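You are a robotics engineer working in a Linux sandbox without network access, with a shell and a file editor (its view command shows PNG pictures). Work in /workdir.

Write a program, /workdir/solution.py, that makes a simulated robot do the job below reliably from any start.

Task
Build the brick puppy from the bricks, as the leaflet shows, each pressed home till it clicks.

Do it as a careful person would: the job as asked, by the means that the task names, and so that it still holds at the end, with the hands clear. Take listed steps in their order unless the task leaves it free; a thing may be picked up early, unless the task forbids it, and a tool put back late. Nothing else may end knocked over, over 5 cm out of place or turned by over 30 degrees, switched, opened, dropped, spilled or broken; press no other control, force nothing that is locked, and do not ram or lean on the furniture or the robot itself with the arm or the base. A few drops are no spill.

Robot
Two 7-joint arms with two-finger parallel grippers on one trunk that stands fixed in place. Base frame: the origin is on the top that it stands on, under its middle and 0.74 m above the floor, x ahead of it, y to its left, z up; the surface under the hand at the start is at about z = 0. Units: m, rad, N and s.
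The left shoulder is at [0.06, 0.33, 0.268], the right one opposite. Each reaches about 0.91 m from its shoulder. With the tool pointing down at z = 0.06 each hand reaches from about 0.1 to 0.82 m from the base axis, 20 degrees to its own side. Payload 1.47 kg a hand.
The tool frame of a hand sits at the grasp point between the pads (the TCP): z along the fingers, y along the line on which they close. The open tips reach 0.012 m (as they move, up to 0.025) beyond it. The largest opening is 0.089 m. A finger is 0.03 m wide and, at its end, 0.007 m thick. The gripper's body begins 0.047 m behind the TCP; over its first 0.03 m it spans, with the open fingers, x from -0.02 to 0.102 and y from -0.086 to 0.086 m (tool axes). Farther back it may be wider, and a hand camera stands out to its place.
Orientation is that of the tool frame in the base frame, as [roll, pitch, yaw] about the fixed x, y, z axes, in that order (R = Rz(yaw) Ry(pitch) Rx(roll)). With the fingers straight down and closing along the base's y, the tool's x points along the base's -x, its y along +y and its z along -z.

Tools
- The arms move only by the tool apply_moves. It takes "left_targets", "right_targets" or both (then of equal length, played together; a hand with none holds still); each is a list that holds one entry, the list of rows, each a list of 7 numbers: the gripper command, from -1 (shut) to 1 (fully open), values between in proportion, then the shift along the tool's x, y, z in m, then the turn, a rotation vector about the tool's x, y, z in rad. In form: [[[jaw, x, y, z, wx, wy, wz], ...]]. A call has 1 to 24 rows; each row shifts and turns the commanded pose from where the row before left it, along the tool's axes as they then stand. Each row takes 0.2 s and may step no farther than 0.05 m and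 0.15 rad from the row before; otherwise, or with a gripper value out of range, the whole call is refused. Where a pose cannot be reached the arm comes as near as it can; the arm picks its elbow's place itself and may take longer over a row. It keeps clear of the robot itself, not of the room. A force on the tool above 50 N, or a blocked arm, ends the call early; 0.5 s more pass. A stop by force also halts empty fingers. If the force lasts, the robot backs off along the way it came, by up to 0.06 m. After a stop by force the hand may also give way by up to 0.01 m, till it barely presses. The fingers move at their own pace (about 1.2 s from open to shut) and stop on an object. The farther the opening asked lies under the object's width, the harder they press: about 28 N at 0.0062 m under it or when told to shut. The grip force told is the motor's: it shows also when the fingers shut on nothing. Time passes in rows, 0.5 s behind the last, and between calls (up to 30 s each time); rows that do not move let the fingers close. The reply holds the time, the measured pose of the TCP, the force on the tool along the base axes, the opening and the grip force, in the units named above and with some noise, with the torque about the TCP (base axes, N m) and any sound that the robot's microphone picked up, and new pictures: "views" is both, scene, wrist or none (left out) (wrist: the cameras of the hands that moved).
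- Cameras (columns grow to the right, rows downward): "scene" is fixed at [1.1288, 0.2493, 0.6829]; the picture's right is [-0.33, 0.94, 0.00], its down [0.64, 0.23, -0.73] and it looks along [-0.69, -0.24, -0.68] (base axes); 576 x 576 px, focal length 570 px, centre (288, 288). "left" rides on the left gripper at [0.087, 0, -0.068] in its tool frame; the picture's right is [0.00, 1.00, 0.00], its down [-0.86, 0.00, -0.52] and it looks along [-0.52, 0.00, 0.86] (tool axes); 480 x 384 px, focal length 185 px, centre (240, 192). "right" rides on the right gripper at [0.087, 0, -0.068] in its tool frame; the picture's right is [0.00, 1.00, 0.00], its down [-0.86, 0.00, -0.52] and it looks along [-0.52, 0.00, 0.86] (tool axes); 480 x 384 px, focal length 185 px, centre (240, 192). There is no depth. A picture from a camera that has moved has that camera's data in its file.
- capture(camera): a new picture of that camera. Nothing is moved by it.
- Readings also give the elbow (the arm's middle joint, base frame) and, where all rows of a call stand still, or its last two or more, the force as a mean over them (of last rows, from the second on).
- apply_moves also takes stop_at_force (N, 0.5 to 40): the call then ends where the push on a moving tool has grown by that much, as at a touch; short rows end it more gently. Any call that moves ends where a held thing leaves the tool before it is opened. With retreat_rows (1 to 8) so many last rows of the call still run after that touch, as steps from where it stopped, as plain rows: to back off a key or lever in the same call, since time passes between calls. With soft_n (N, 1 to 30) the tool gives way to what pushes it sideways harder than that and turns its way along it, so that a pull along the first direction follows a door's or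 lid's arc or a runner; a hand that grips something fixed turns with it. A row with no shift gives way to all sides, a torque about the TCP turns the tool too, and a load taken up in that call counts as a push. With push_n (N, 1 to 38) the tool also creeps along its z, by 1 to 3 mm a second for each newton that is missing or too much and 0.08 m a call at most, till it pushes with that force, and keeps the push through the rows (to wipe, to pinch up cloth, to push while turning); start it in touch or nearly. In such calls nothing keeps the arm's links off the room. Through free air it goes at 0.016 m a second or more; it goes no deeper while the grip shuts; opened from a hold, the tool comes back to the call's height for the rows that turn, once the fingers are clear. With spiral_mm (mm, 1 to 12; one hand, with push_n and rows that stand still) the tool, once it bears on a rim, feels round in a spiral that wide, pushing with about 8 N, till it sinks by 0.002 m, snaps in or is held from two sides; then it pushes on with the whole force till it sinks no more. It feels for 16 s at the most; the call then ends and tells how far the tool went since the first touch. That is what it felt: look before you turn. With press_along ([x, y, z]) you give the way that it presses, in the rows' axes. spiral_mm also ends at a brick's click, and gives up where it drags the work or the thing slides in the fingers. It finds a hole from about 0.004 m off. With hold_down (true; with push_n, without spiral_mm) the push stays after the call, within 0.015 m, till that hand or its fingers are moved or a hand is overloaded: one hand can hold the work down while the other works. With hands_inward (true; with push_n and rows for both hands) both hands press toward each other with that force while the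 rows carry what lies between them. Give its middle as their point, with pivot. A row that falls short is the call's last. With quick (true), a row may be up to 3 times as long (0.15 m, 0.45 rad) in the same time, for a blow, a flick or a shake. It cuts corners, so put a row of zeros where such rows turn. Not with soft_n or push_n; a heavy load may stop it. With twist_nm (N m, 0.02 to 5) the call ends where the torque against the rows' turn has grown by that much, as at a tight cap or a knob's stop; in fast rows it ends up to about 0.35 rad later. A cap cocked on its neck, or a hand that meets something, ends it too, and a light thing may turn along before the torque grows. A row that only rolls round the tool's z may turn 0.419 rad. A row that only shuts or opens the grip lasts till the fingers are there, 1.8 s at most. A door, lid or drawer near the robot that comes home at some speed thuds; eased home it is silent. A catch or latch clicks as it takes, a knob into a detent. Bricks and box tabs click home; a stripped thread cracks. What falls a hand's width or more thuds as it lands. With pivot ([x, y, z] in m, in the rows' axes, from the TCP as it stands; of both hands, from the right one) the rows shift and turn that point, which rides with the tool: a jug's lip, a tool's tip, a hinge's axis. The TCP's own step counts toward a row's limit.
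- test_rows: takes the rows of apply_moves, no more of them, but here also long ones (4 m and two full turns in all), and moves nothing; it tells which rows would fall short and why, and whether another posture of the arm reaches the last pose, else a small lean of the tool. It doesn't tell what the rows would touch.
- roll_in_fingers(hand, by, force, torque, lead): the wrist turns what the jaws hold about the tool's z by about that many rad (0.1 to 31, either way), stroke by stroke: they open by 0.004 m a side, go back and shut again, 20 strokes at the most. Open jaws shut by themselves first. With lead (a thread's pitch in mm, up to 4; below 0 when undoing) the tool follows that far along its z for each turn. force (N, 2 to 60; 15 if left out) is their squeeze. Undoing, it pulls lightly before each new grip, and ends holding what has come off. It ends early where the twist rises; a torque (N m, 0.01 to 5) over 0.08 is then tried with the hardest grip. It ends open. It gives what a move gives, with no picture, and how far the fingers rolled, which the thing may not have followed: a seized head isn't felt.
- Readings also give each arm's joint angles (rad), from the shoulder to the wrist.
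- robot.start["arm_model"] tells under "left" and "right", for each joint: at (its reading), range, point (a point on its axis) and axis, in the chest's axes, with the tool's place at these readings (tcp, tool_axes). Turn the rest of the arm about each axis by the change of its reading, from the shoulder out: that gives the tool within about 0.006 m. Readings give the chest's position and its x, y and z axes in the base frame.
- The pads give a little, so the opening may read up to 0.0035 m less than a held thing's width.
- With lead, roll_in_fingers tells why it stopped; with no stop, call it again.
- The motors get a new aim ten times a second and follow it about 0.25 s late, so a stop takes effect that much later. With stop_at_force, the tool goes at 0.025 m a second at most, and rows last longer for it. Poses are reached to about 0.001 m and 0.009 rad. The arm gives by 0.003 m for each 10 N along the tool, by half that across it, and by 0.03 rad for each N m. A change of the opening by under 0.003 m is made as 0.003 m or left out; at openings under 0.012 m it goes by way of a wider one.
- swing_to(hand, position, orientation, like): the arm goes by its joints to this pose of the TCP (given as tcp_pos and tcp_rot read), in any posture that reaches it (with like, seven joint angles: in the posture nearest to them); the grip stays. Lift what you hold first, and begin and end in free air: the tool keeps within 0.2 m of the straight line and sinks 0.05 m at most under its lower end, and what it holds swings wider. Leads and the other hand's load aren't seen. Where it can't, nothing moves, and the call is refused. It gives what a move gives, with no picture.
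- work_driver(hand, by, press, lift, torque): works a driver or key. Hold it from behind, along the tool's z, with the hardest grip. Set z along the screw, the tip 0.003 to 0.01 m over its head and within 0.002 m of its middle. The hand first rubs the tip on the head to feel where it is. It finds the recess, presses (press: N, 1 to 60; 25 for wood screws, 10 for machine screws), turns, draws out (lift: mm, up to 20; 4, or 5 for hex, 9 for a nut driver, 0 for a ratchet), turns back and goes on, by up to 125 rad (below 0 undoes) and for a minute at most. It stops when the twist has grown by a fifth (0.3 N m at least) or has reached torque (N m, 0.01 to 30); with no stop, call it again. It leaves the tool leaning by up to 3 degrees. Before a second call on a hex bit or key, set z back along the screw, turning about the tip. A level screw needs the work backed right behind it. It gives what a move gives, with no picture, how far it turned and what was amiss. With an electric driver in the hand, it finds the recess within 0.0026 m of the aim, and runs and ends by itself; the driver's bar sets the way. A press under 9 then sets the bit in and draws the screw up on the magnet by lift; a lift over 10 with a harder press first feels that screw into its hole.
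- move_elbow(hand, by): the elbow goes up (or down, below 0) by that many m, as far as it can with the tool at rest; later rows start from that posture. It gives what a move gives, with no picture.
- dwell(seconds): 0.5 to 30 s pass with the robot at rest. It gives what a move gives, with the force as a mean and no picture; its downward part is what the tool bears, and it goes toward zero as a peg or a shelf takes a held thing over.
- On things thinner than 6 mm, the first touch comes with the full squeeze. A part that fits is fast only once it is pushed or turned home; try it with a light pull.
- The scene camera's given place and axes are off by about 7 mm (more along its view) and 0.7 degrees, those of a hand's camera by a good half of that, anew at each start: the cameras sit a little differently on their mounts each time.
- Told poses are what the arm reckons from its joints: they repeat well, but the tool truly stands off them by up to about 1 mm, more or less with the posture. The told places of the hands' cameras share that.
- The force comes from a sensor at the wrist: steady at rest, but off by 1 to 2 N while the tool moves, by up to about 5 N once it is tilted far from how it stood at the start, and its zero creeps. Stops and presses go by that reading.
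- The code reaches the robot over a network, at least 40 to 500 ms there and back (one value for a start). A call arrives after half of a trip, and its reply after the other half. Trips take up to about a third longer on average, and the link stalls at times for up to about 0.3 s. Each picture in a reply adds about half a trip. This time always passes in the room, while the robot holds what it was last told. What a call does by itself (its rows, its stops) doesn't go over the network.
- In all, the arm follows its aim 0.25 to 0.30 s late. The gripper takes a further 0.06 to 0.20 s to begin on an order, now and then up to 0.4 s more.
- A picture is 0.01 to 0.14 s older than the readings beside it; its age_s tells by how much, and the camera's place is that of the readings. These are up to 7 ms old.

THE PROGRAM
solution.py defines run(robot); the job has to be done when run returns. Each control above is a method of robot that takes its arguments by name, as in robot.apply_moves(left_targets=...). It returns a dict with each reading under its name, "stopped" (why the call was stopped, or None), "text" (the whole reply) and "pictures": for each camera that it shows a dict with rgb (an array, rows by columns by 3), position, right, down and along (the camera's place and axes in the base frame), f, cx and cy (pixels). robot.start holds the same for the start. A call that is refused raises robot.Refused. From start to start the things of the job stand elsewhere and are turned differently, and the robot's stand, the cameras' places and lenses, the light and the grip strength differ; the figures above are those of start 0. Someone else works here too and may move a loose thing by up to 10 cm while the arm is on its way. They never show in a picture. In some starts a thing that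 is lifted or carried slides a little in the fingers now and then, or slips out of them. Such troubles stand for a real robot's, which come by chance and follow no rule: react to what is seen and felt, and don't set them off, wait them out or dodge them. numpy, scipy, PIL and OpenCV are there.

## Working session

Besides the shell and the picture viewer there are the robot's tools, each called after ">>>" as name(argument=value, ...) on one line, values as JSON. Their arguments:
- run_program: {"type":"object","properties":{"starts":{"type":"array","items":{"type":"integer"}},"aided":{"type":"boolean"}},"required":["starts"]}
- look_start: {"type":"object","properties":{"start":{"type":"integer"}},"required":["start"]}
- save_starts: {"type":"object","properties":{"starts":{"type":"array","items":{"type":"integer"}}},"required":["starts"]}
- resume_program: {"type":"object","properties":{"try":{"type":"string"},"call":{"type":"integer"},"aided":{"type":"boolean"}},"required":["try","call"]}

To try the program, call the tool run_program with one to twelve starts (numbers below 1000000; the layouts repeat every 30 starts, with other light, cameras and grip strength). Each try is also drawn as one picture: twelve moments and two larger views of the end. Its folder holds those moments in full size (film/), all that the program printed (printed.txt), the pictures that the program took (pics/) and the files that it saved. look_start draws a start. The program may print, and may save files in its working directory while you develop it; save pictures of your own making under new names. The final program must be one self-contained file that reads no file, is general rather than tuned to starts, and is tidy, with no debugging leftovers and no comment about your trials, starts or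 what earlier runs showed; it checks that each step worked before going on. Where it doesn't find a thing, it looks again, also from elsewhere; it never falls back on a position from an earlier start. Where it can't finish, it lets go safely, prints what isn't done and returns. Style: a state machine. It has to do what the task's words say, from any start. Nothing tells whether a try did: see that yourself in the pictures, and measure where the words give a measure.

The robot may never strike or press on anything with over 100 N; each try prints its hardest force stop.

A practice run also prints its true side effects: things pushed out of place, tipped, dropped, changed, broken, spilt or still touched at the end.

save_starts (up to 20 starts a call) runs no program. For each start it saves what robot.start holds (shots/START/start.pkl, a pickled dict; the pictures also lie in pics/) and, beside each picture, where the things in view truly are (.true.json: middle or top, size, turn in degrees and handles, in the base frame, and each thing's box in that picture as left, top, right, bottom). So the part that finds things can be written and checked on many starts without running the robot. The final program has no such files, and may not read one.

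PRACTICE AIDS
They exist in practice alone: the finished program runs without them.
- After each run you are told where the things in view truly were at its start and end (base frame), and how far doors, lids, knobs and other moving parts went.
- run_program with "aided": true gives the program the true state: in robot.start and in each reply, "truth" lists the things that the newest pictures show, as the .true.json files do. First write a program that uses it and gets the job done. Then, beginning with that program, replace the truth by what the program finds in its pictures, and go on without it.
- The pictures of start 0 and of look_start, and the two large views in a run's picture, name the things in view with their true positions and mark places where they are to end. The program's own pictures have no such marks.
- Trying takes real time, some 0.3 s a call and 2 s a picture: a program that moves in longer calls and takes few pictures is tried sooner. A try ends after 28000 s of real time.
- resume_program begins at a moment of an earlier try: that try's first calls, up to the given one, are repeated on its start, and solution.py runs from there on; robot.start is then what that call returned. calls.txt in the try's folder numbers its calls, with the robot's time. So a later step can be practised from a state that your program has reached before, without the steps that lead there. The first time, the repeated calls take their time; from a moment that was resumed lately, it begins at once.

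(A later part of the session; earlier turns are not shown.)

```bash
cd /workdir; cat src/b_motion.py
```

```text
# ----------------------------------------------------------------------------------------------
# The arms: kinematics, shape and moves
# ----------------------------------------------------------------------------------------------

SHOULDER = np.array([0.06, -0.33, 0.268])
UPPER_ARM = np.array([0.0525, 0, 0.293])
FOREARM = np.array([-0.0775, 0, 0.3425])
WRIST = np.array([-0.076, 0, 0.247])
FLANGE_TO_TOOL = np.diag([-1.0, -1.0, 1.0])
POINTING_DOWN = np.diag([-1.0, 1.0, -1.0])
WIDEST = 0.0888
FINGER_HALF_WIDTH = 0.015
JOINT_WEIGHTS = np.array([1, 1.5, 0.7, 1.2, 0.4, 0.4, 0.15])
WRIST_SWIVELS = np.array([0, .06, -.06, .15, -.15, .3, -.3, .5, -.5, .8, -.8, 1.2, -1.2])

# Balls (x, y, z, radius) that cover links 1 to 6 of the right arm, each in its link's frame.
LINK_BALLS = [np.array(balls) for balls in (
    [(0, -.052, 0, .052)],
    [(0, -.045, .07, .052), (0, -.015, .13, .052), (0, 0, .19, .048)],
    [(.02, 0, .245, .055), (.0525, .045, .293, .052), (.0525, -.045, .293, .052)],
    [(-.05, 0, .07, .065), (-.0775, 0, .14, .048), (-.0775, 0, .21, .048)],
    [(0, .035, -.06, .045), (0, -.035, -.06, .045), (0, .04, 0, .045), (0, -.04, 0, .045)],
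    [(-.076, 0, -.005, .05), (-.076, 0, .055, .043)])]
INNER_BALLS = sum(map(len, LINK_BALLS[:2]))
ARM_BALLS = sum(map(len, LINK_BALLS[:4]))
HAND_BALLS = np.array([
    (0, .024, -.073, .03), (0, -.024, -.073, .03), (0, .015, -.11, .037), (0, -.015, -.11, .037),
    (0, 0, -.15, .044), (-.04, 0, -.103, .028), (.092, 0, -.083, .021), (.06, 0, -.105, .013)])


def tip_reach(opening):
    """How far the finger tips stand beyond the TCP."""
    return np.interp(opening, [0, .016, .032, .045, .06, .075, WIDEST],
                     [.0246, .0252, .0247, .0234, .0211, .0172, .0121])


def tool_balls(opening):
    """Balls that cover the gripper, in the tool frame."""
    tip, inner = tip_reach(opening), opening / 2
    finger = [(x, inner + y, tip - back, r) for x in (-.01, 0, .01)
              for y, back, r in ((.0035, .005, .005), (.006, .018, .007), (.007, .034, .008))]
    finger += [(0, inner + .014, tip - .053, .018), (0, .75 * inner + .04, 1.5 * tip - .088, .013)]
    finger = np.array(finger)
    return np.vstack([HAND_BALLS, finger, finger * [1, -1, 1, 1]])


def tool_rotation(heading, lean=0.0):
    """Fingers down, the camera facing the heading; a positive lean lifts the camera's side."""
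    return rot(2, heading) @ POINTING_DOWN @ rot(1, lean)


def turned(rotations, vectors):
    return np.einsum('...ij,...j->...i', rotations, vectors)


class Chain:
    """The kinematics of one arm. The left arm is the mirror image of the right."""

    def __init__(self, hand, limits):
        self.mirror = np.array([1.0, -1.0 if hand == 'left' else 1.0, 1.0])
        self.shoulder = SHOULDER * self.mirror
        self.limits = np.array(limits)

    def _links(self, q):
        axes, links = np.eye(3), []
        origin = np.broadcast_to(SHOULDER, q.shape[:-1] + (3,))
        for joint in range(6):
            if joint in (3, 4):
                origin = origin + axes @ (UPPER_ARM if joint == 3 else FOREARM)
            axes = axes @ rot(1 if joint % 2 else 2, q[..., joint])
            links.append((axes, origin))
        return links, (axes @ rot(2, q[..., 6]) @ FLANGE_TO_TOOL, origin + axes @ WRIST)

    def tool(self, q):
        axes, origin = self._links(np.asarray(q))[1]
        return pose(origin * self.mirror, axes * np.outer(self.mirror, self.mirror))

    def balls(self, q, carried):
        """Middles (postures, balls, 3) and radii of the arm's balls and those on its tool."""
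        links, tool = self._links(q)
        groups = LINK_BALLS + [carried * [*self.mirror, 1]]
        middles = [origin[:, None] + balls[:, :3] @ axes.transpose(0, 2, 1)
                   for (axes, origin), balls in zip(links + [tool], groups)]
        return np.concatenate(middles, axis=1) * self.mirror, np.vstack(groups)[:, 3]

    def postures(self, frames):
        """Joint angles (poses, choices, 7) that reach the poses, and how awkward each is."""
        frames = np.asarray(frames)
        flange = frames[:, :3, :3] * np.outer(self.mirror, self.mirror) @ FLANGE_TO_TOOL
        reach = frames[:, :3, 3] * self.mirror - SHOULDER
        to_flange = reach - WRIST[2] * flange[:, :, 2]
        level, in_plane = (np.arctan2(np.sum(across * flange[:, :, 0], 1), np.sum(across * flange[:, :, 1], 1))
                           for across in (np.cross(Z, to_flange), np.cross(to_flange, flange[:, :, 2])))
        q7 = np.column_stack([level[:, None] + WRIST_SWIVELS, in_plane[:, None] + WRIST_SWIVELS[:3]])
        wrist_side, shoulder_side = np.repeat([[1, 1, -1, -1], [1, -1, 1, -1]], q7.shape[1], axis=1)
        q7 = np.tile(q7, 4)
        axes6 = flange[:, None] @ rot(2, -q7)
        to_wrist = reach[:, None] - axes6 @ WRIST
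        upper, fore = norm(UPPER_ARM), norm(FOREARM)
        bend = (norm(to_wrist) ** 2 - upper ** 2 - fore ** 2) / (2 * upper * fore)
        straight = np.arctan2(UPPER_ARM[0], UPPER_ARM[2]) - np.arctan2(FOREARM[0], FOREARM[2])
        q4 = straight + np.arccos(bend.clip(-1, 1))
        in4 = rot(1, -q4) @ UPPER_ARM + FOREARM
        in6 = turned(axes6.swapaxes(-1, -2), to_wrist)
        fold = in4[..., 2] / np.hypot(in6[..., 0], in6[..., 2])
        q6 = wrist_side * np.arccos(fold.clip(-1, 1)) - np.arctan2(in6[..., 0], in6[..., 2])
        in5 = turned(rot(1, q6), in6)
        q5 = np.arctan2(0, in4[..., 0]) - np.arctan2(in5[..., 1], in5[..., 0])
        axes3 = axes6 @ rot(1, -q6) @ rot(2, -q5) @ rot(1, -q4)
        q1 = np.arctan2(shoulder_side * axes3[..., 1, 2], shoulder_side * axes3[..., 0, 2])
        q2 = shoulder_side * np.arccos(axes3[..., 2, 2].clip(-1, 1))
        q3 = np.arctan2(shoulder_side * axes3[..., 2, 1], -shoulder_side * axes3[..., 2, 0])
        q = np.stack([q1, q2, q3, q4, wrap(q5), wrap(q6), wrap(q7)], axis=-1)
        room = np.minimum(q - self.limits[:, 0], self.limits[:, 1] - q)
        cost = (0.6 * abs(q3) + 0.3 * abs(q[..., 4]) + 3 * (0.25 - room).clip(0).sum(-1)
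                + 2 * (straight + 0.6 - q4).clip(0))
        usable = (bend < 0.994) & (abs(fold) < 1 + 1e-9) & (room.min(-1) > 0.04) & (abs(q3) < 1.5)
        return q, np.where(usable, cost, np.inf)


class Arm:
    """One arm: its latest readings and its moves."""

    def __init__(self, robot, hand):
        self.robot, self.hand = robot, hand
        self.chain = Chain(hand, robot.start['arm_model'][hand]['range'])
        self.jaw, self.clicks = 1.0, 0
        self._read(robot.start)

    def _read(self, reply):
        def reading(name):
            return np.array(reply[f'{self.hand}_{name}'], float)
        self.tool = pose(reading('tcp_pos'), Rotation.from_euler('xyz', reading('tcp_rot')).as_matrix())
        self.joints, self.force = reading('joint angles'), reading('ft_force')
        self.opening = float(reading('grip_width'))
        self.stopped = reply['stopped']
        self.clicks += sum(line.count('click') for line in reply['text'].splitlines() if 'heard' in line)

    def _play(self, steps, views='none', **options):
        rows = [[self.jaw, *map(float, step)] for step in steps]
        reply = self.robot.apply_moves(**{f'{self.hand}_targets': [rows]}, views=views, **options)
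        self._read(reply)
        return reply

    def _at(self, goal):
        return not self.stopped and norm(self.tool[:3, 3] - goal[:3, 3]) < 0.008

    def picture(self):
        """Comes to rest and takes a picture with the hand's camera."""
        pictures = self._play(np.zeros((1, 6)), 'wrist').get('pictures') or {}
        return pictures.get(self.hand) or self.robot.capture(camera=self.hand)['pictures'][self.hand]

    def slide(self, goal, stride=0.02, touch=None):
        """Goes straight to the pose; with touch, stops at that force. Tells if it got there."""
        shift, turn = goal[:3, 3] - self.tool[:3, 3], turn_between(self.tool, goal)
        count = int(np.clip(np.ceil(max(norm(shift) / stride, norm(turn) / 0.1)), 1, 24))
        turns = Rotation.from_rotvec(np.outer(np.arange(count) / count, turn)).as_matrix()
        self._play([np.r_[axes.T @ shift, turn] / count for axes in self.tool[:3, :3] @ turns],
                   **({'stop_at_force': touch} if touch else {}))
        return self._at(goal)

    def rise(self, by):
        return self.slide(shifted(self.tool, by * Z))

    def settle(self, goal):
        """Goes to the pose and trims till the readings agree with it."""
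        for attempt in range(5):
            shift, turn = goal[:3, 3] - self.tool[:3, 3], turn_between(self.tool, goal)
            if norm(shift * [1, 1, 0.7]) < 0.0004 and norm(turn) < 0.012:
                break
            gain = 0.6 if attempt else 1.0
            aim = shifted(self.tool @ twist(np.r_[0, 0, 0, gain * turn]), gain * shift)
            if not self.slide(aim, 0.01):
                return False
        return True

    def feel_down(self, depth):
        """Sinks slowly by up to this depth. Tells if it touched something."""
        self.slide(shifted(self.tool, -depth * Z), 0.001, touch=3)
        return bool(self.stopped)

    def swing(self, joints):
        """Goes to the posture by the joints, in short legs. Tells if it got there."""
        legs = int(norm((joints - self.joints) * JOINT_WEIGHTS) / 1.1) + 1
        for posture in np.linspace(self.joints, joints, legs + 1)[1:]:
            goal = self.chain.tool(posture)
            try:
                self._read(self.robot.swing_to(
                    hand=self.hand, position=goal[:3, 3].tolist(), like=posture.tolist(),
                    orientation=Rotation.from_matrix(goal[:3, :3]).as_euler('xyz').tolist()))
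            except self.robot.Refused:
                return False
            if not self._at(goal):
                return False
        return True

    def raise_elbow(self):
        try:
            self._read(self.robot.move_elbow(hand=self.hand, by=0.05))
        except self.robot.Refused:
            pass

    def set_jaws(self, opening):
        jaw = float(np.clip(2 * opening / WIDEST - 1, -1, 1))
        if abs(jaw - self.jaw) > 0.02:
            self.jaw = jaw
            self._play(np.zeros((2, 6)))

    def push(self, force, seconds):
        """Pushes along the tool with this force, and gives way sideways."""
        self._play(np.zeros((round(seconds / 0.2), 6)), push_n=force, soft_n=1)

    def balls(self, postures=None):
        """Balls (x, y, z, radius) that cover the arm as it stands, or in these postures."""
        postures = self.joints[None] if postures is None else postures
        middles, radii = self.chain.balls(postures, tool_balls(self.opening))
        return np.column_stack([middles.reshape(-1, 3), np.tile(radii, len(postures))])


# ----------------------------------------------------------------------------------------------
# Planning round the things in the room
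# ----------------------------------------------------------------------------------------------

# The robot's fixed parts: boxes (pose, half sizes) and rods (end, end, radius).
POLE_BRACKET = (pose((-0.018, 0, 0.075)), np.array([0.083, 0.028, 0.015]))
POLE_RODS = [((0, 0, -0.02), (0, 0, 0.02), 0.05), ((0, 0, 0.08), (-0.2, 0, 0.85), 0.025)]
COLUMN_RADIUS = 0.05
FLANGE_RADIUS = 0.064
TRAVEL_GAP = 0.02


def box_gap(points, frame, half):
    beyond = abs((points - frame[:3, 3]) @ frame[:3, :3]) - half
    return norm(beyond.clip(0)) + beyond.max(-1).clip(max=0)


def rod_gap(points, start, end, radius):
    along = np.subtract(end, start)
    share = ((points - start) @ along / (along @ along)).clip(0, 1)
    return norm(points - start - share[..., None] * along) - radius


def ball_gap(points, balls):
    return (cdist(points.reshape(-1, 3), balls[:, :3]) - balls[:, 3]).min(-1).reshape(points.shape[:-1])


def leaflet_gap(points, frame):
    x, y, z = np.moveaxis(apply(inverse(frame), points), -1, 0)
    back, up = LEAFLET_TOP / norm(LEAFLET_TOP)
    across = np.max([z * back - y * up, z - LEAFLET_TOP[1], y - LEAFLET_DEPTH], axis=0)
    beyond = np.stack([abs(x) - LEAFLET_HALF_WIDTH, across], axis=-1)
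    return norm(beyond.clip(0)) + beyond.max(-1).clip(max=0)


def column_rods(shoulder):
    foot = shoulder * [1, 1, 0]
    return [(foot, shoulder, COLUMN_RADIUS), (foot - 0.01 * Z, foot, FLANGE_RADIUS),
            (foot + (-0.04, 0, 0.04), foot + (-0.085, 0, 0.04), 0.025)]


def part_balls(part, grip):
    """Balls that cover a held part, in the tool frame."""
    xs = np.linspace(-1, 1, round(part.half[0] / 0.008)) * (part.half[0] - 0.008)
    middles = [(x, y, part.height / 2) for x in xs for y in (-0.008, 0.008)]
    return np.column_stack([apply(grip, middles), np.full(len(middles), 0.012)])


@dataclass(eq=False)
class Reach:
    """A tool pose for an arm, with the pose that it is approached from and the posture there."""
    arm: Arm
    goal: np.ndarray
    hover: np.ndarray
    joints: np.ndarray
    cost: float


class Space:
    """The room as one arm meets it.

    tool: the balls on its tool; boxes: things that its hand keeps off; floor: the height that its
    fingers and their load keep over; others: balls that stand for the other arm.
    """

    def __init__(self, arm, room, tool, boxes=(), floor=-np.inf, others=None):
        self.arm, self.chain, self.room, self.tool = arm, arm.chain, room, tool
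        self.boxes, self.floor, self.others = [*boxes, *room.clutter, POLE_BRACKET], floor, others
        self.rods = POLE_RODS + column_rods(arm.chain.shoulder * [1, -1, 1])

    def gaps(self, q):
        """The least gap to anything, for each posture."""
        middles, radii = self.chain.balls(q, self.tool)
        gap = middles[..., 2] - np.where(radii > 0.0125, max(self.floor, 0), self.floor)
        for normal, offset in self.room.walls:
            gap = np.minimum(gap, offset - middles[..., :2] @ normal)
        if self.room.leaflet is not None:
            gap = np.minimum(gap, leaflet_gap(middles, self.room.leaflet) - 0.006)
        for rod in self.rods:
            gap = np.minimum(gap, rod_gap(middles, *rod))
        if self.others is not None:
            gap = np.minimum(gap, ball_gap(middles, self.others) - 0.015)
        outer = middles[:, ARM_BALLS:]
        near = [rod_gap(outer, *rod) for rod in column_rods(self.chain.shoulder)]
        near += [box_gap(outer, *box) for box in self.boxes]
        near += [norm(outer - middles[:, i, None]) - radii[i] + 0.01 for i in range(INNER_BALLS)]
        gap[:, ARM_BALLS:] = np.minimum(gap[:, ARM_BALLS:], np.min(near, axis=0))
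        return (gap - radii).min(-1)

    def reaches(self, goals, height, least=0.003):
        """For each goal the best way to reach it from so high over it, or None."""
        hovers = [shifted(goal, height * Z) for goal in goals]
        (at_goal, goal_cost), (at_hover, hover_cost) = map(self.chain.postures, (goals, hovers))
        change = abs(at_goal[:, :, None] - at_hover[:, None]).max(-1)
        pairing = np.where(change < 0.7, hover_cost[:, None] + 2 * change, np.inf)
        at_hover = np.take_along_axis(at_hover, pairing.argmin(-1)[..., None], axis=1)
        cost = (goal_cost + pairing.min(-1)) / 2
        found = [None] * len(goals)
        ranked = np.argsort(cost, axis=1)
        for choices in (ranked[:, :1], ranked[:, 1:7]):
            pairs = [(i, j) for i, row in enumerate(choices) for j in row if np.isfinite(cost[i, j])
                     and (found[i] is None or found[i].cost > cost[i, j] + 0.3)]
            if not pairs:
                continue
            low, high = at_goal[tuple(zip(*pairs))], at_hover[tuple(zip(*pairs))]
            gaps = self.gaps(np.vstack([low, (2 * low + high) / 3, (low + 2 * high) / 3, high]))
            for (i, j), gap in zip(pairs, gaps.reshape(4, -1).T):
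                total = cost[i, j] + 80 * max(0.0, least + 0.012 - gap.min())
                if gap.min() > least and gap[3] > 0.008 and (found[i] is None or total < found[i].cost):
                    found[i] = Reach(self.arm, goals[i], hovers[i], at_hover[i, j], total)
        return found

    def _waypoints(self, start, goal, rng):
        """Postures to pass through: the two ends lifted, and random ones between them."""
        points = []
        for end in (start, goal):
            q, cost = self.chain.postures([shifted(self.chain.tool(end), up * Z)
                                           for up in (0.04, 0.09, 0.16, 0.26)])
            cost = 0.3 * cost + abs(q - end).sum(-1)
            points += [choices[c.argmin()] for choices, c in zip(q, cost) if np.isfinite(c.min())]
        between = start + rng.uniform(-0.1, 1.1, (90, 1)) * (goal - start)
        between[:, 6] = start[6] + rng.uniform(-0.1, 1.1, 90) * (goal[6] - start[6])
        noise = rng.normal(size=(90, 7)) * [1, 0.7, 0.5, 0.9, 0, 0.3, 1] * rng.uniform(0.1, 0.6, (90, 1))
        noise[:, 5] -= noise[:, 1] + noise[:, 3]
        limits = self.chain.limits
        return np.vstack(points + [(between + noise).clip(limits[:, 0] + 0.1, limits[:, 1] - 0.1)])

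    def route(self, start, goal):
        """Postures that lead from start to goal in straight moves of the joints, or None."""
        ends = self.gaps(np.array([start, goal]))

        def margin(q):
            away = norm((q[:, None] - [start, goal]) * JOINT_WEIGHTS)
            eased = ends - 0.003 + 0.02 * (away - 0.1).clip(0)
            return np.minimum(eased.min(-1), max(min(TRAVEL_GAP, ends.max()), 0.008))

        def passable(a, b):
            q = np.linspace(a, b, int(norm((b - a) * JOINT_WEIGHTS) / 0.025) + 3)
            return all(np.all(self.gaps(part) >= margin(part)) for part in (q[2::5], q))

        if passable(start, goal):
            return [goal]
        rng = np.random.default_rng(0)
        nodes = np.array([start, goal])
        for _ in range(2):
            more = self._waypoints(start, goal, rng)
            nodes = np.vstack([nodes, more[self.gaps(more) > margin(more)]])
            lengths = norm((nodes[:, None] - nodes) * JOINT_WEIGHTS) + 0.15
            checked = set()
            for _ in range(250):
                before = dijkstra(lengths, indices=0, return_predecessors=True)[1]
                path = [1]
                while path[0] > 0:
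                    path.insert(0, before[path[0]])
                if path[0] < 0:
                    break
                for i, j in zip(path, path[1:]):
                    if (i, j) not in checked and not passable(nodes[i], nodes[j]):
                        lengths[i, j] = lengths[j, i] = np.inf
                        break
                    checked.add((i, j))
                else:
                    return list(nodes[path[1:]])
        return None
```

```bash
cd /workdir; cat src/c_room.py src/e_world.py
```

```text
# ----------------------------------------------------------------------------------------------
# Pictures, and the room that they show
# ----------------------------------------------------------------------------------------------

TABLE_COLOUR = np.array([0.78, 1.0, 1.17], np.float32)
CAMERA_MOUNT = pose((0.0866, 0, -0.0677), rot(1, -0.5437) @ rot(2, QUARTER))
GRIPPER_ROW = 335
CELL = 0.005
GROUND = np.stack(np.meshgrid(np.arange(-0.9, 1.5, CELL), np.arange(-1.3, 1.3, CELL), [0.0],
                              indexing='ij'), axis=-1)[:, :, 0]


def entry(origins, directions, normals, offsets):
    """How far along each ray it enters a convex body (inf where it misses)."""
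    rate = directions @ normals.T
    reach = (offsets - origins @ normals.T) / np.where(abs(rate) < 1e-9, 1e-9, rate)
    enters = np.where(rate <= -1e-9, reach, 0).max(-1)
    return np.where(enters < np.where(rate > -1e-9, reach, np.inf).min(-1), enters, np.inf)


def lookup(image, pixels, outside=0.0):
    """The image at pixel places that may lie between pixels."""
    places = pixels.reshape(-1, pixels.shape[-2], 2).astype(np.float32)
    values = cv2.remap(image.astype(np.float32, copy=False), places, None, cv2.INTER_LINEAR,
                       borderValue=(outside,) * 3)
    return values.reshape(pixels.shape[:-1] + image.shape[2:])


def disc(radius):
    return cv2.getStructuringElement(cv2.MORPH_ELLIPSE, (2 * radius + 1,) * 2)


def grown(mask, radius):
    return cv2.dilate(mask.astype(np.uint8), disc(radius)) > 0


def patches(mask, least):
    """The connected parts of a mask that have so many pixels, the largest first."""
    count, labels, stats, _ = cv2.connectedComponentsWithStats(mask.astype(np.uint8))
    areas = stats[:, cv2.CC_STAT_AREA]
    return [labels == i for i in np.argsort(-areas) if i and areas[i] >= least]


def rectangle(points):
    """The smallest rectangle round points on the table: its pose (x along it) and half sizes."""
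    middle, size, degrees = cv2.minAreaRect(points[:, :2].astype(np.float32))
    yaw = np.radians(degrees) + (QUARTER if size[1] > size[0] else 0)
    return flat(*middle, yaw), np.array([max(size), min(size)]) / 2


def robot_balls(arms):
    """Balls that cover all of the robot."""
    balls = [arm.balls() for arm in arms]
    for start, end, radius in POLE_RODS + [rod for arm in arms for rod in column_rods(arm.chain.shoulder)]:
        count = int(norm(np.subtract(end, start)) / 0.03) + 2
        balls.append(np.linspace((*start, radius + 0.004), (*end, radius + 0.004), count))
    return np.vstack(balls + [np.linspace((-0.08, 0, 0.075, 0.032), (0.04, 0, 0.075, 0.032), 5)])


class View:
    """A picture, the camera that took it, and where in it the robot is in the way."""

    def __init__(self, picture, camera, trim, balls):
        self.camera, self.f = camera, picture['f']
        self.centre = np.array([picture['cx'], picture['cy']]) - 0.5
        axes = np.column_stack([picture['right'], picture['down'], picture['along']])
        self.told = pose(picture['position'], Rotation.from_matrix(axes).as_matrix())
        self.pose = self.told @ trim
        self.tool = self.told @ inverse(CAMERA_MOUNT)
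        self.shape = picture['rgb'].shape[:2]
        self.clear = ~self._covered(balls)
        self.colour = self._balanced(picture['rgb'].astype(np.float32))
        red, green, blue = np.moveaxis(cv2.GaussianBlur(self.colour, (0, 0), 0.6), -1, 0)
        self.blueness = (2 * blue - red - green) / (red + green + 0.2)
        self.table = (self.blueness > 0.1) & (self.blueness < 0.55) & (green > red) & (green > 0.2)

    @property
    def eye(self):
        return self.pose[:3, 3]

    def project(self, points):
        """The pixels at which points are seen; those behind the camera fall far outside."""
        local = (points - self.eye) @ self.pose[:3, :3]
        ahead = local[..., 2:] > 0.005
        return np.where(ahead, local[..., :2] / local[..., 2:].clip(0.005) * self.f + self.centre, -1e4)

    def rays(self, pixels=None):
        """The unit directions in which the pixels look; of the whole picture, if none are given."""
        if pixels is None:
            pixels = np.stack(np.meshgrid(*map(np.arange, self.shape[::-1])), axis=-1)
        local = np.concatenate([(pixels - self.centre) / self.f, np.ones(pixels.shape[:-1] + (1,))], -1)
        return (local / norm(local)[..., None]) @ self.pose[:3, :3].T

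    def on_level(self, pixels=None, height=0.0):
        """The points at this height that the pixels show."""
        rays = self.rays(pixels)
        return self.eye + rays * ((height - self.eye[2]) / rays[..., 2:].clip(max=-0.02))

    def _covered(self, balls):
        towards = balls[:, :3] - self.eye
        distance = norm(towards)
        outside = distance > balls[:, 3] + 0.01
        rims = np.sqrt(1 - (balls[outside, 3] / distance[outside]) ** 2)
        cosines = self.rays()[::2, ::2] @ (towards / distance[:, None])[outside].T
        covered = grown((cosines > rims).any(-1).repeat(2, 0).repeat(2, 1), 2)
        if self.camera != 'scene':
            covered[GRIPPER_ROW:] = True
        return covered

    def _balanced(self, rgb):
        """The picture with its colour cast and brightness evened out by the table's colour."""
        red, green, blue = np.moveaxis(cv2.blur(rgb, (3, 3)), -1, 0) + 1
        bluish = self.clear & (blue > 1.15 * red) & (blue < 2 * red) & (blue > 0.95 * green) & (red > 30)
        if bluish.sum() < 500:
            return rgb / rgb.mean()
        tint = (blue / red)[bluish]
        return rgb / np.median(rgb[bluish][tint >= np.median(tint)], axis=0) * TABLE_COLOUR


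class Room:
    """The table, the walls beside it, the leaflet and whatever else stands on the table."""

    def __init__(self):
        self.table, self.leaflet, self.walls, self.clutter = None, None, [], []

    def on_table(self, points, inset=0.0):
        frame, half = self.table
        return np.all(abs(apply(inverse(frame), points)[..., :2]) < half - inset, axis=-1)

    def unhidden(self, view):
        """The pixels in which neither the robot nor the leaflet nor clutter hides the table."""
        bodies = [(frame, np.vstack([np.eye(3), -np.eye(3)]), np.tile(half, 2))
                  for frame, half in self.clutter]
        if self.leaflet is not None:
            back, up = LEAFLET_TOP / norm(LEAFLET_TOP)
            bodies.append((self.leaflet, np.array([X, -X, Y, Z, -Z, (0, -up, back)]),
                           np.array([LEAFLET_HALF_WIDTH] * 2 + [LEAFLET_DEPTH, LEAFLET_TOP[1], 0, 0])))
        rays, clear = view.rays(), view.clear
        for frame, normals, offsets in bodies:
            hit = entry(apply(inverse(frame), view.eye), rays @ frame[:3, :3], normals, offsets + 0.006)
            clear = clear & np.isinf(hit)
        return clear

    def _votes(self, views):
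        """For each cell of the ground, how many views show it, and how many show table there."""
        shown = tables = 0
        for view in views:
            pixels, clear = view.project(GROUND), self.unhidden(view)
            shown = shown + lookup(clear, pixels)
            tables = tables + lookup(clear & view.table, pixels)
        return shown, tables

    def _find_table(self, shown, tables, share):
        cells = (tables > 0.9) & (tables > share * shown)
        found = patches(cv2.morphologyEx(cells.astype(np.uint8), cv2.MORPH_OPEN, disc(3)), 4000)
        self.table = rectangle(GROUND[found[0]]) if found else None
        return bool(found)

    def _find_leaflet(self, shown, tables):
        """Looks for a long straight edge with table before it and none behind."""
        share = tables / (shown + 0.3)
        inside = self.on_table(GROUND, 0.01)
        before = np.where(inside & (shown > 0.5), share, 0.4)
        behind = np.where(inside, 1 - share, -1)
        best = 0.0
        for yaw in yaw_of(self.table[0]) + np.radians(np.r_[-25:26, 155:206]):
            corner = flat(0, 0, yaw)
            reach = np.arange(-LEAFLET_HALF_WIDTH - 0.02, LEAFLET_HALF_WIDTH + 0.021, CELL)
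            x, y = np.meshgrid(reach, reach, indexing='ij')
            along, back = np.moveaxis(apply(inverse(corner), np.stack([x, y, 0 * x], -1)), -1, 0)[:2]
            under = (abs(along) < LEAFLET_HALF_WIDTH) & (back > 0) & (back < 0.05)
            round_it = (abs(along) < LEAFLET_HALF_WIDTH + 0.02) & (back > -0.02) & (back < 0.02) & ~under
            score = sum(cv2.filter2D(image.astype(np.float32), -1, np.float32(kernel / kernel.sum()))
                        for image, kernel in ((behind, under), (before, round_it)))
            if score.max() > best:
                best, self.leaflet = score.max(), flat(*GROUND.reshape(-1, 3)[score.argmax(), :2], yaw)
        self.score = best
        return best > 1.2

    def read(self, views):
        """Reads the room from views all round. Tells if the table and the leaflet were found."""
        self.__init__()
        votes = self._votes(views)
        if not (self._find_table(*votes, 0.25) and self._find_leaflet(*votes)):
            return False
        shown, tables = self._votes(views)
        if not self._find_table(shown, tables, 0.5):
            return False
        frame, half = self.table
        along, across = frame[:2, 0], frame[:2, 1] * np.sign(frame[:2, 1] @ self.leaflet[:2, 1])
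        self.walls = [(normal, normal @ frame[:2, 3] + reach) for normal, reach in
                      ((across, half[1]), (along, half[0] + 0.12), (-along, half[0] + 0.12))]
        self.maps = shown, tables
        return True


# ----------------------------------------------------------------------------------------------
# What is known of the parts on the table
# ----------------------------------------------------------------------------------------------

@dataclass(eq=False)
class Piece:
    """A loose part, with the view in which it was last seen."""
    part: Part
    pose: np.ndarray
    view: View = None


class World:
    """The room, the base plate with what is built on it, and the loose pieces."""

    def __init__(self, arms):
        self.arms, self.room = arms, Room()
        self.plate, self.built, self.pieces = None, [], []
        self.trims = {}

    def look(self, arm):
        picture = arm.picture()
        return View(picture, arm.hand, self.trims.get(arm.hand, np.eye(4)), robot_balls(self.arms))

    def structure_height(self):
        return max([BASE.full_height] + [step.place[2, 3] + step.part.full_height for step in self.built])

    def structure_boxes(self):
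        if self.plate is None:
            return []
        return [BASE.box(self.plate)] + [step.part.box(self.plate @ step.place) for step in self.built]

    def away_from_neighbour(self, step):
        """The direction away from a built part that the step's part comes to lie against, or zero."""
        def length(of):
            return of.part.half[int(of.yaw != 0)] / PITCH
        sides = [np.sign(step.column - other.column) for other in self.built if other.level == step.level
                 and abs(step.column - other.column) < length(step) + length(other) + 0.5]
        return sum(sides) * self.plate[:3, 0]

    def expect(self, part, frame):
        """Notes a piece that was just set down."""
        if tilt_of(frame) < 0.3:
            self.pieces.append(Piece(part, flat(*frame[:2, 3], yaw_of(frame))))

    def likely_places(self, part, near):
        """Places to look at for a part, each with a height to look from."""
        alike = [piece.pose[:3, 3] for piece in self.pieces if piece.part.colour == part.colour]
        grid = GROUND[::44, ::44].reshape(-1, 3)
        grid = grid[self.room.on_table(grid, 0.02) & (leaflet_gap(grid, self.room.leaflet) > 0)]
        grid = grid[np.argsort(norm(grid - near))]
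        return [(near, 0.2)] + [(place, 0.11) for place in alike] + [(place, 0.22) for place in grid]
```

```bash
cd /workdir; cat src/f_plan.py
```

```text
# ----------------------------------------------------------------------------------------------
# Choosing grips and ways
# ----------------------------------------------------------------------------------------------

LOOK_HEIGHT = 0.07          # over a grasp
CARRY_HEIGHT = 0.045        # over a place
LOOSE_HEIGHT = 0.026        # that loose parts may have
JAW_MARGIN = 0.014
LEANS = np.array([0, .25, -.25, .5, -.45, -.6, .7, .85, 1.0, 1.12])
SKEWS = (0, .15, -.15, .3, -.3, .45, -.45)
HEADINGS = np.arange(8) * np.pi / 4


def tip_height(part):
    """How far over the part's underside the finger tips stand: over the studs round it, if they can."""
    return {COLLAR: 0.0015, TILE: 0.0025}.get(part, 0.0065)


def tip_depth(opening, lean):
    """How far under the TCP the lowest corner of the fingers is."""
    return tip_reach(opening) * np.cos(lean) + FINGER_HALF_WIDTH * abs(np.sin(lean))


def grasp(part, frame, heading, lean=0.0):
    """The tool pose that takes a part lying on the table, and the part's width between the pads."""
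    rotation = tool_rotation(heading, lean)
    corners = apply(frame, part.corners)
    width = np.ptp(corners @ rotation[:, 1])
    pad = np.array([-FINGER_HALF_WIDTH * np.clip(lean / 0.7, -1, 1), 0, tip_reach(width)])
    position = apply(frame, part.middle) - rotation @ pad
    position[2] = corners[:, 2].min() + tip_height(part) + tip_depth(width, lean)
    return pose(position, rotation), width


def building_grips(step):
    """The poses of the part in the tool frame with which it can be pressed on."""
    headings = (0, np.pi) if step.part.top == 'slope' else (0,)
    return [inverse(shifted(grasp(step.part, np.eye(4), heading)[0], step.grip_shift * X))
            for heading in headings]


def cheapest(choices):
    return min(filter(None, choices), key=lambda choice: choice.cost, default=None)


@dataclass(eq=False)
class Plan:
    """How a piece is taken. With a stopover it is only set down there, to be gripped anew."""
    piece: Piece
    pick: Reach
    grip: np.ndarray        # the piece's pose in the tool frame
    width: float
    cost: float
    lean: float = 0.0
    stopover: Reach = None


class Planner:
    """Finds grips, places and ways for the arms in the world as it is known."""

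    def __init__(self, arms, world):
        self.arms, self.world = arms, world
        self.shunned = []

    def other(self, arm):
        return self.arms[arm is self.arms[0]]

    def _reaches(self, space, goals, height):
        """Like Space.reaches; poses that are far off or that have failed cost more."""
        found = space.reaches(goals, height)
        for reach in filter(None, found):
            reach.cost += 0.3 * norm((reach.joints - space.arm.joints) * JOINT_WEIGHTS)
            reach.cost += 2 * sum(arm is space.arm and apart(tool, reach.goal) < 0.02 and
                                  norm(turn_between(tool, reach.goal)) < 0.1 for arm, tool in self.shunned)
        return found

    def _among_pieces(self, arm, width, piece, squeeze):
        """The space for taking this piece; its loose neighbours may be nudged by squeeze."""
        boxes = [other.part.box(other.pose) for other in self.world.pieces
                 if other is not piece and apart(other.pose, piece.pose) < 0.25]
        boxes = [(frame, half - squeeze) for frame, half in boxes] + self.world.structure_boxes()
        return Space(arm, self.world.room, tool_balls(min(width + JAW_MARGIN, WIDEST)), boxes)

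    def put(self, arm, step, grip):
        """The best way to bring the part, so gripped, to its place in the puppy."""
        turns = (0,) if step.part.top == 'slope' else (0, np.pi)
        goals = [self.world.plate @ step.place @ flat(0, 0, turn) @ inverse(grip) for turn in turns]
        found = self._reaches(Space(arm, self.world.room, tool_balls(2 * PITCH + JAW_MARGIN)),
                              goals, CARRY_HEIGHT)
        for reach in filter(None, found):
            reach.cost += 8 * apart(reach.goal @ CAMERA_MOUNT, self.world.plate)
        return cheapest(found)

    def direct(self, piece, step, squeeze=0.0):
        """The best plan that takes the piece straight to its place."""
        if tilt_of(piece.pose) > 0.15:
            return None
        plans = []
        for arm in self.arms:
            space = self._among_pieces(arm, 2 * PITCH, piece, squeeze)
            for grip in building_grips(step):
                goals = [frame @ inverse(grip) for frame in piece.part.alike(piece.pose)]
                pick = cheapest(self._reaches(space, goals, LOOK_HEIGHT))
                put = pick and self.put(arm, step, grip)
                if put:
                    plans.append(Plan(piece, pick, grip, 2 * PITCH, pick.cost + put.cost))
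        return cheapest(plans)

    def _leaning_picks(self, piece, squeeze):
        """Ways to take a piece with a leaning hand, each with the lean that sets it down best."""
        tilt = tilt_of(piece.pose)
        axes = [sign * axis for axis in piece.pose[:3, :3].T if abs(axis[2]) < 0.2 for sign in (1, -1)]
        for arm in self.arms:
            for closing, skew in ((axis, skew) for axis in axes for skew in SKEWS):
                heading = np.arctan2(closing[1], closing[0]) - QUARTER + skew
                goals, widths = zip(*(grasp(piece.part, piece.pose, heading, lean) for lean in LEANS))
                if widths[0] > WIDEST - JAW_MARGIN:
                    continue
                space = self._among_pieces(arm, widths[0], piece, squeeze)
                for lean, pick in zip(LEANS, self._reaches(space, goals, LOOK_HEIGHT)):
                    if not pick:
                        continue
                    up = pick.goal[:3, :3].T @ piece.pose[:3, 2]
                    ends = np.r_[np.arctan2(up[0], -up[2]), -np.pi, np.pi].clip(LEANS.min(), LEANS.max())
                    tilts = np.arccos((up[0] * np.sin(ends) - up[2] * np.cos(ends)).clip(-1, 1))
                    if tilts.min() < max(0.3, tilt - 1.4):
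                        end = ends[tilts.argmin()]
                        cost = (pick.cost + 6 * abs(skew) + abs(lean) + abs(end) + 4 * tilts.min()
                                + 15 * widths[0])
                        yield Plan(piece, pick, inverse(pick.goal) @ piece.pose, widths[0], cost, lean), end

    def _free_spots(self, piece):
        """Clear places on the table in easy reach, the best first."""
        world, spots = self.world, GROUND[::6, ::6].reshape(-1, 3)
        spots = spots[world.room.on_table(spots, 0.08)]
        gaps = [norm(spots - other.pose[:3, 3]) - norm(other.part.half) for other in world.pieces
                if other is not piece]
        gaps += [box_gap(spots, *box) for box in world.structure_boxes() + world.room.clutter]
        gaps += [leaflet_gap(spots, world.room.leaflet) - 0.04, norm(spots) - 0.15]
        ranges = np.array([norm(spots - arm.chain.shoulder * [1, 1, 0]) for arm in self.arms])
        gap = np.min(gaps + [ranges.min(0) - 0.2], axis=0)
        cost = (norm(spots - piece.pose[:3, 3]) + 0.5 * norm(spots - world.plate[:3, 3])
                + 15 * (0.075 - gap).clip(0) + 5 * (ranges.min(0) - 0.58).clip(0))
        chosen = []
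        for i in np.argsort(cost):
            if gap[i] > 0.045 and all(norm(spots[i] - spot) > 0.07 for spot in chosen):
                chosen.append(spots[i])
        return chosen[:20]

    def stopover(self, plan, lean, step):
        """The best way to set the piece down with this lean, where it can be taken anew."""
        arm, part = plan.pick.arm, plan.piece.part
        space = self._among_pieces(arm, plan.width, plan.piece, 0.0)
        for spot in self._free_spots(plan.piece):
            space.boxes = space.boxes + [other.part.box(other.pose) for other in self.world.pieces if
                                         other is not plan.piece and norm(other.pose[:3, 3] - spot) < 0.2]
            goals = []
            for heading in HEADINGS:
                frame = pose(rotation=tool_rotation(heading, lean)) @ plan.grip
                low = min(apply(frame, part.corners)[:, 2].min(), -tip_depth(plan.width, lean) - 0.001)
                position = np.r_[(spot - apply(frame, part.middle))[:2], -low]
                goals.append(pose(position, tool_rotation(heading, lean)))
            for reach in sorted(filter(None, space.reaches(goals, CARRY_HEIGHT)), key=lambda r: r.cost + 0.3
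                                * norm((r.joints - plan.pick.joints) * JOINT_WEIGHTS))[:3]:
                lying = reach.goal @ plan.grip
                if tilt_of(lying) > 0.3 or self.direct(Piece(part, flat(*lying[:2, 3], yaw_of(lying))), step):
                    return reach
        return None

    def relay(self, piece, step, squeeze=0.0):
        """The best plan that brings the piece to a better place, or sets it on its feet."""
        for plan, lean in sorted(self._leaning_picks(piece, squeeze), key=lambda pair: pair[0].cost)[:8]:
            plan.stopover = self.stopover(plan, lean, step)
            if plan.stopover:
                return plan
        return None

    def fetch(self, step):
        """The best plan for any loose piece of the step's kind."""
        pieces = [piece for piece in self.world.pieces if piece.part is step.part]
        for squeeze in (0.0, 0.006):
            for way in (self.direct, self.relay):
                plan = cheapest([way(piece, step, squeeze) for piece in pieces])
                if plan:
                    return plan
        return None

    def open_space(self, arm, load=None, others=None):
        """The space for travelling, with a load (part, grip) or without."""
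        tool = np.vstack([tool_balls(arm.opening)] + ([part_balls(*load)] if load else []))
        return Space(arm, self.world.room, tool, self.world.structure_boxes(), LOOSE_HEIGHT, others)

    def viewpoint(self, point, height, arms=None, headings=HEADINGS):
        """The best pose from which a hand's camera looks down at the point."""
        for up, back in ((0, -0.04), (0, 0.02), (0.06, -0.03), (0.06, 0.06), (0.12, 0.14), (0.2, 0.26)):
            goals = [pose(point * [1, 1, 0] + (height + up) * Z - back * rot(2, heading) @ X,
                          tool_rotation(heading)) for heading in headings]
            best = cheapest([reach for arm in arms or self.arms
                             for reach in self._reaches(self.open_space(arm), goals, 0.0)])
            if best:
                return best
        return None

    def parkings(self, arm, swept):
        """Folded postures of this arm that are clear of the swept balls, the best first."""
        goals = [pose(arm.chain.shoulder + rot(2, bearing) @ (radius, 0, 0.08), tool_rotation(bearing + turn))
                 for bearing in np.arange(-1.8, 1.0, 0.2) * arm.chain.mirror[1] for radius in (0.2, 0.26, 0.36)
                 for turn in (np.pi, QUARTER, -QUARTER)]
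        found = list(filter(None, self._reaches(self.open_space(arm), goals, 0.0)))
        for reach in found:
            balls = arm.balls(reach.joints[None])[INNER_BALLS:]
            reach.cost += 40 * max(0.0, 0.12 - (ball_gap(balls[:, :3], swept) - balls[:, 3]).min())
        return [reach.joints for reach in sorted(found, key=lambda reach: reach.cost)[:6]]

    def travel(self, arm, joints, load=None):
        """Moves the arm to the posture; the other arm makes way first. Tells if it got there."""
        other = self.other(arm)
        route = self.open_space(arm, load).route(arm.joints, joints)
        if route is None:
            return False
        ends = [arm.joints] + route
        swept = arm.balls(np.vstack([np.linspace(a, b, 8) for a, b in zip(ends, ends[1:])]))
        balls = other.balls()[INNER_BALLS:]
        if (ball_gap(balls[:, :3], swept) - balls[:, 3]).min() < 0.06:
            for parking in self.parkings(other, swept):
                way = self.open_space(other, others=arm.balls()).route(other.joints, parking)
                if way and all(other.swing(posture) for posture in way):
                    break
            route = self.open_space(arm, load, other.balls()).route(arm.joints, joints)
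        return route is not None and all(arm.swing(posture) for posture in route)
```

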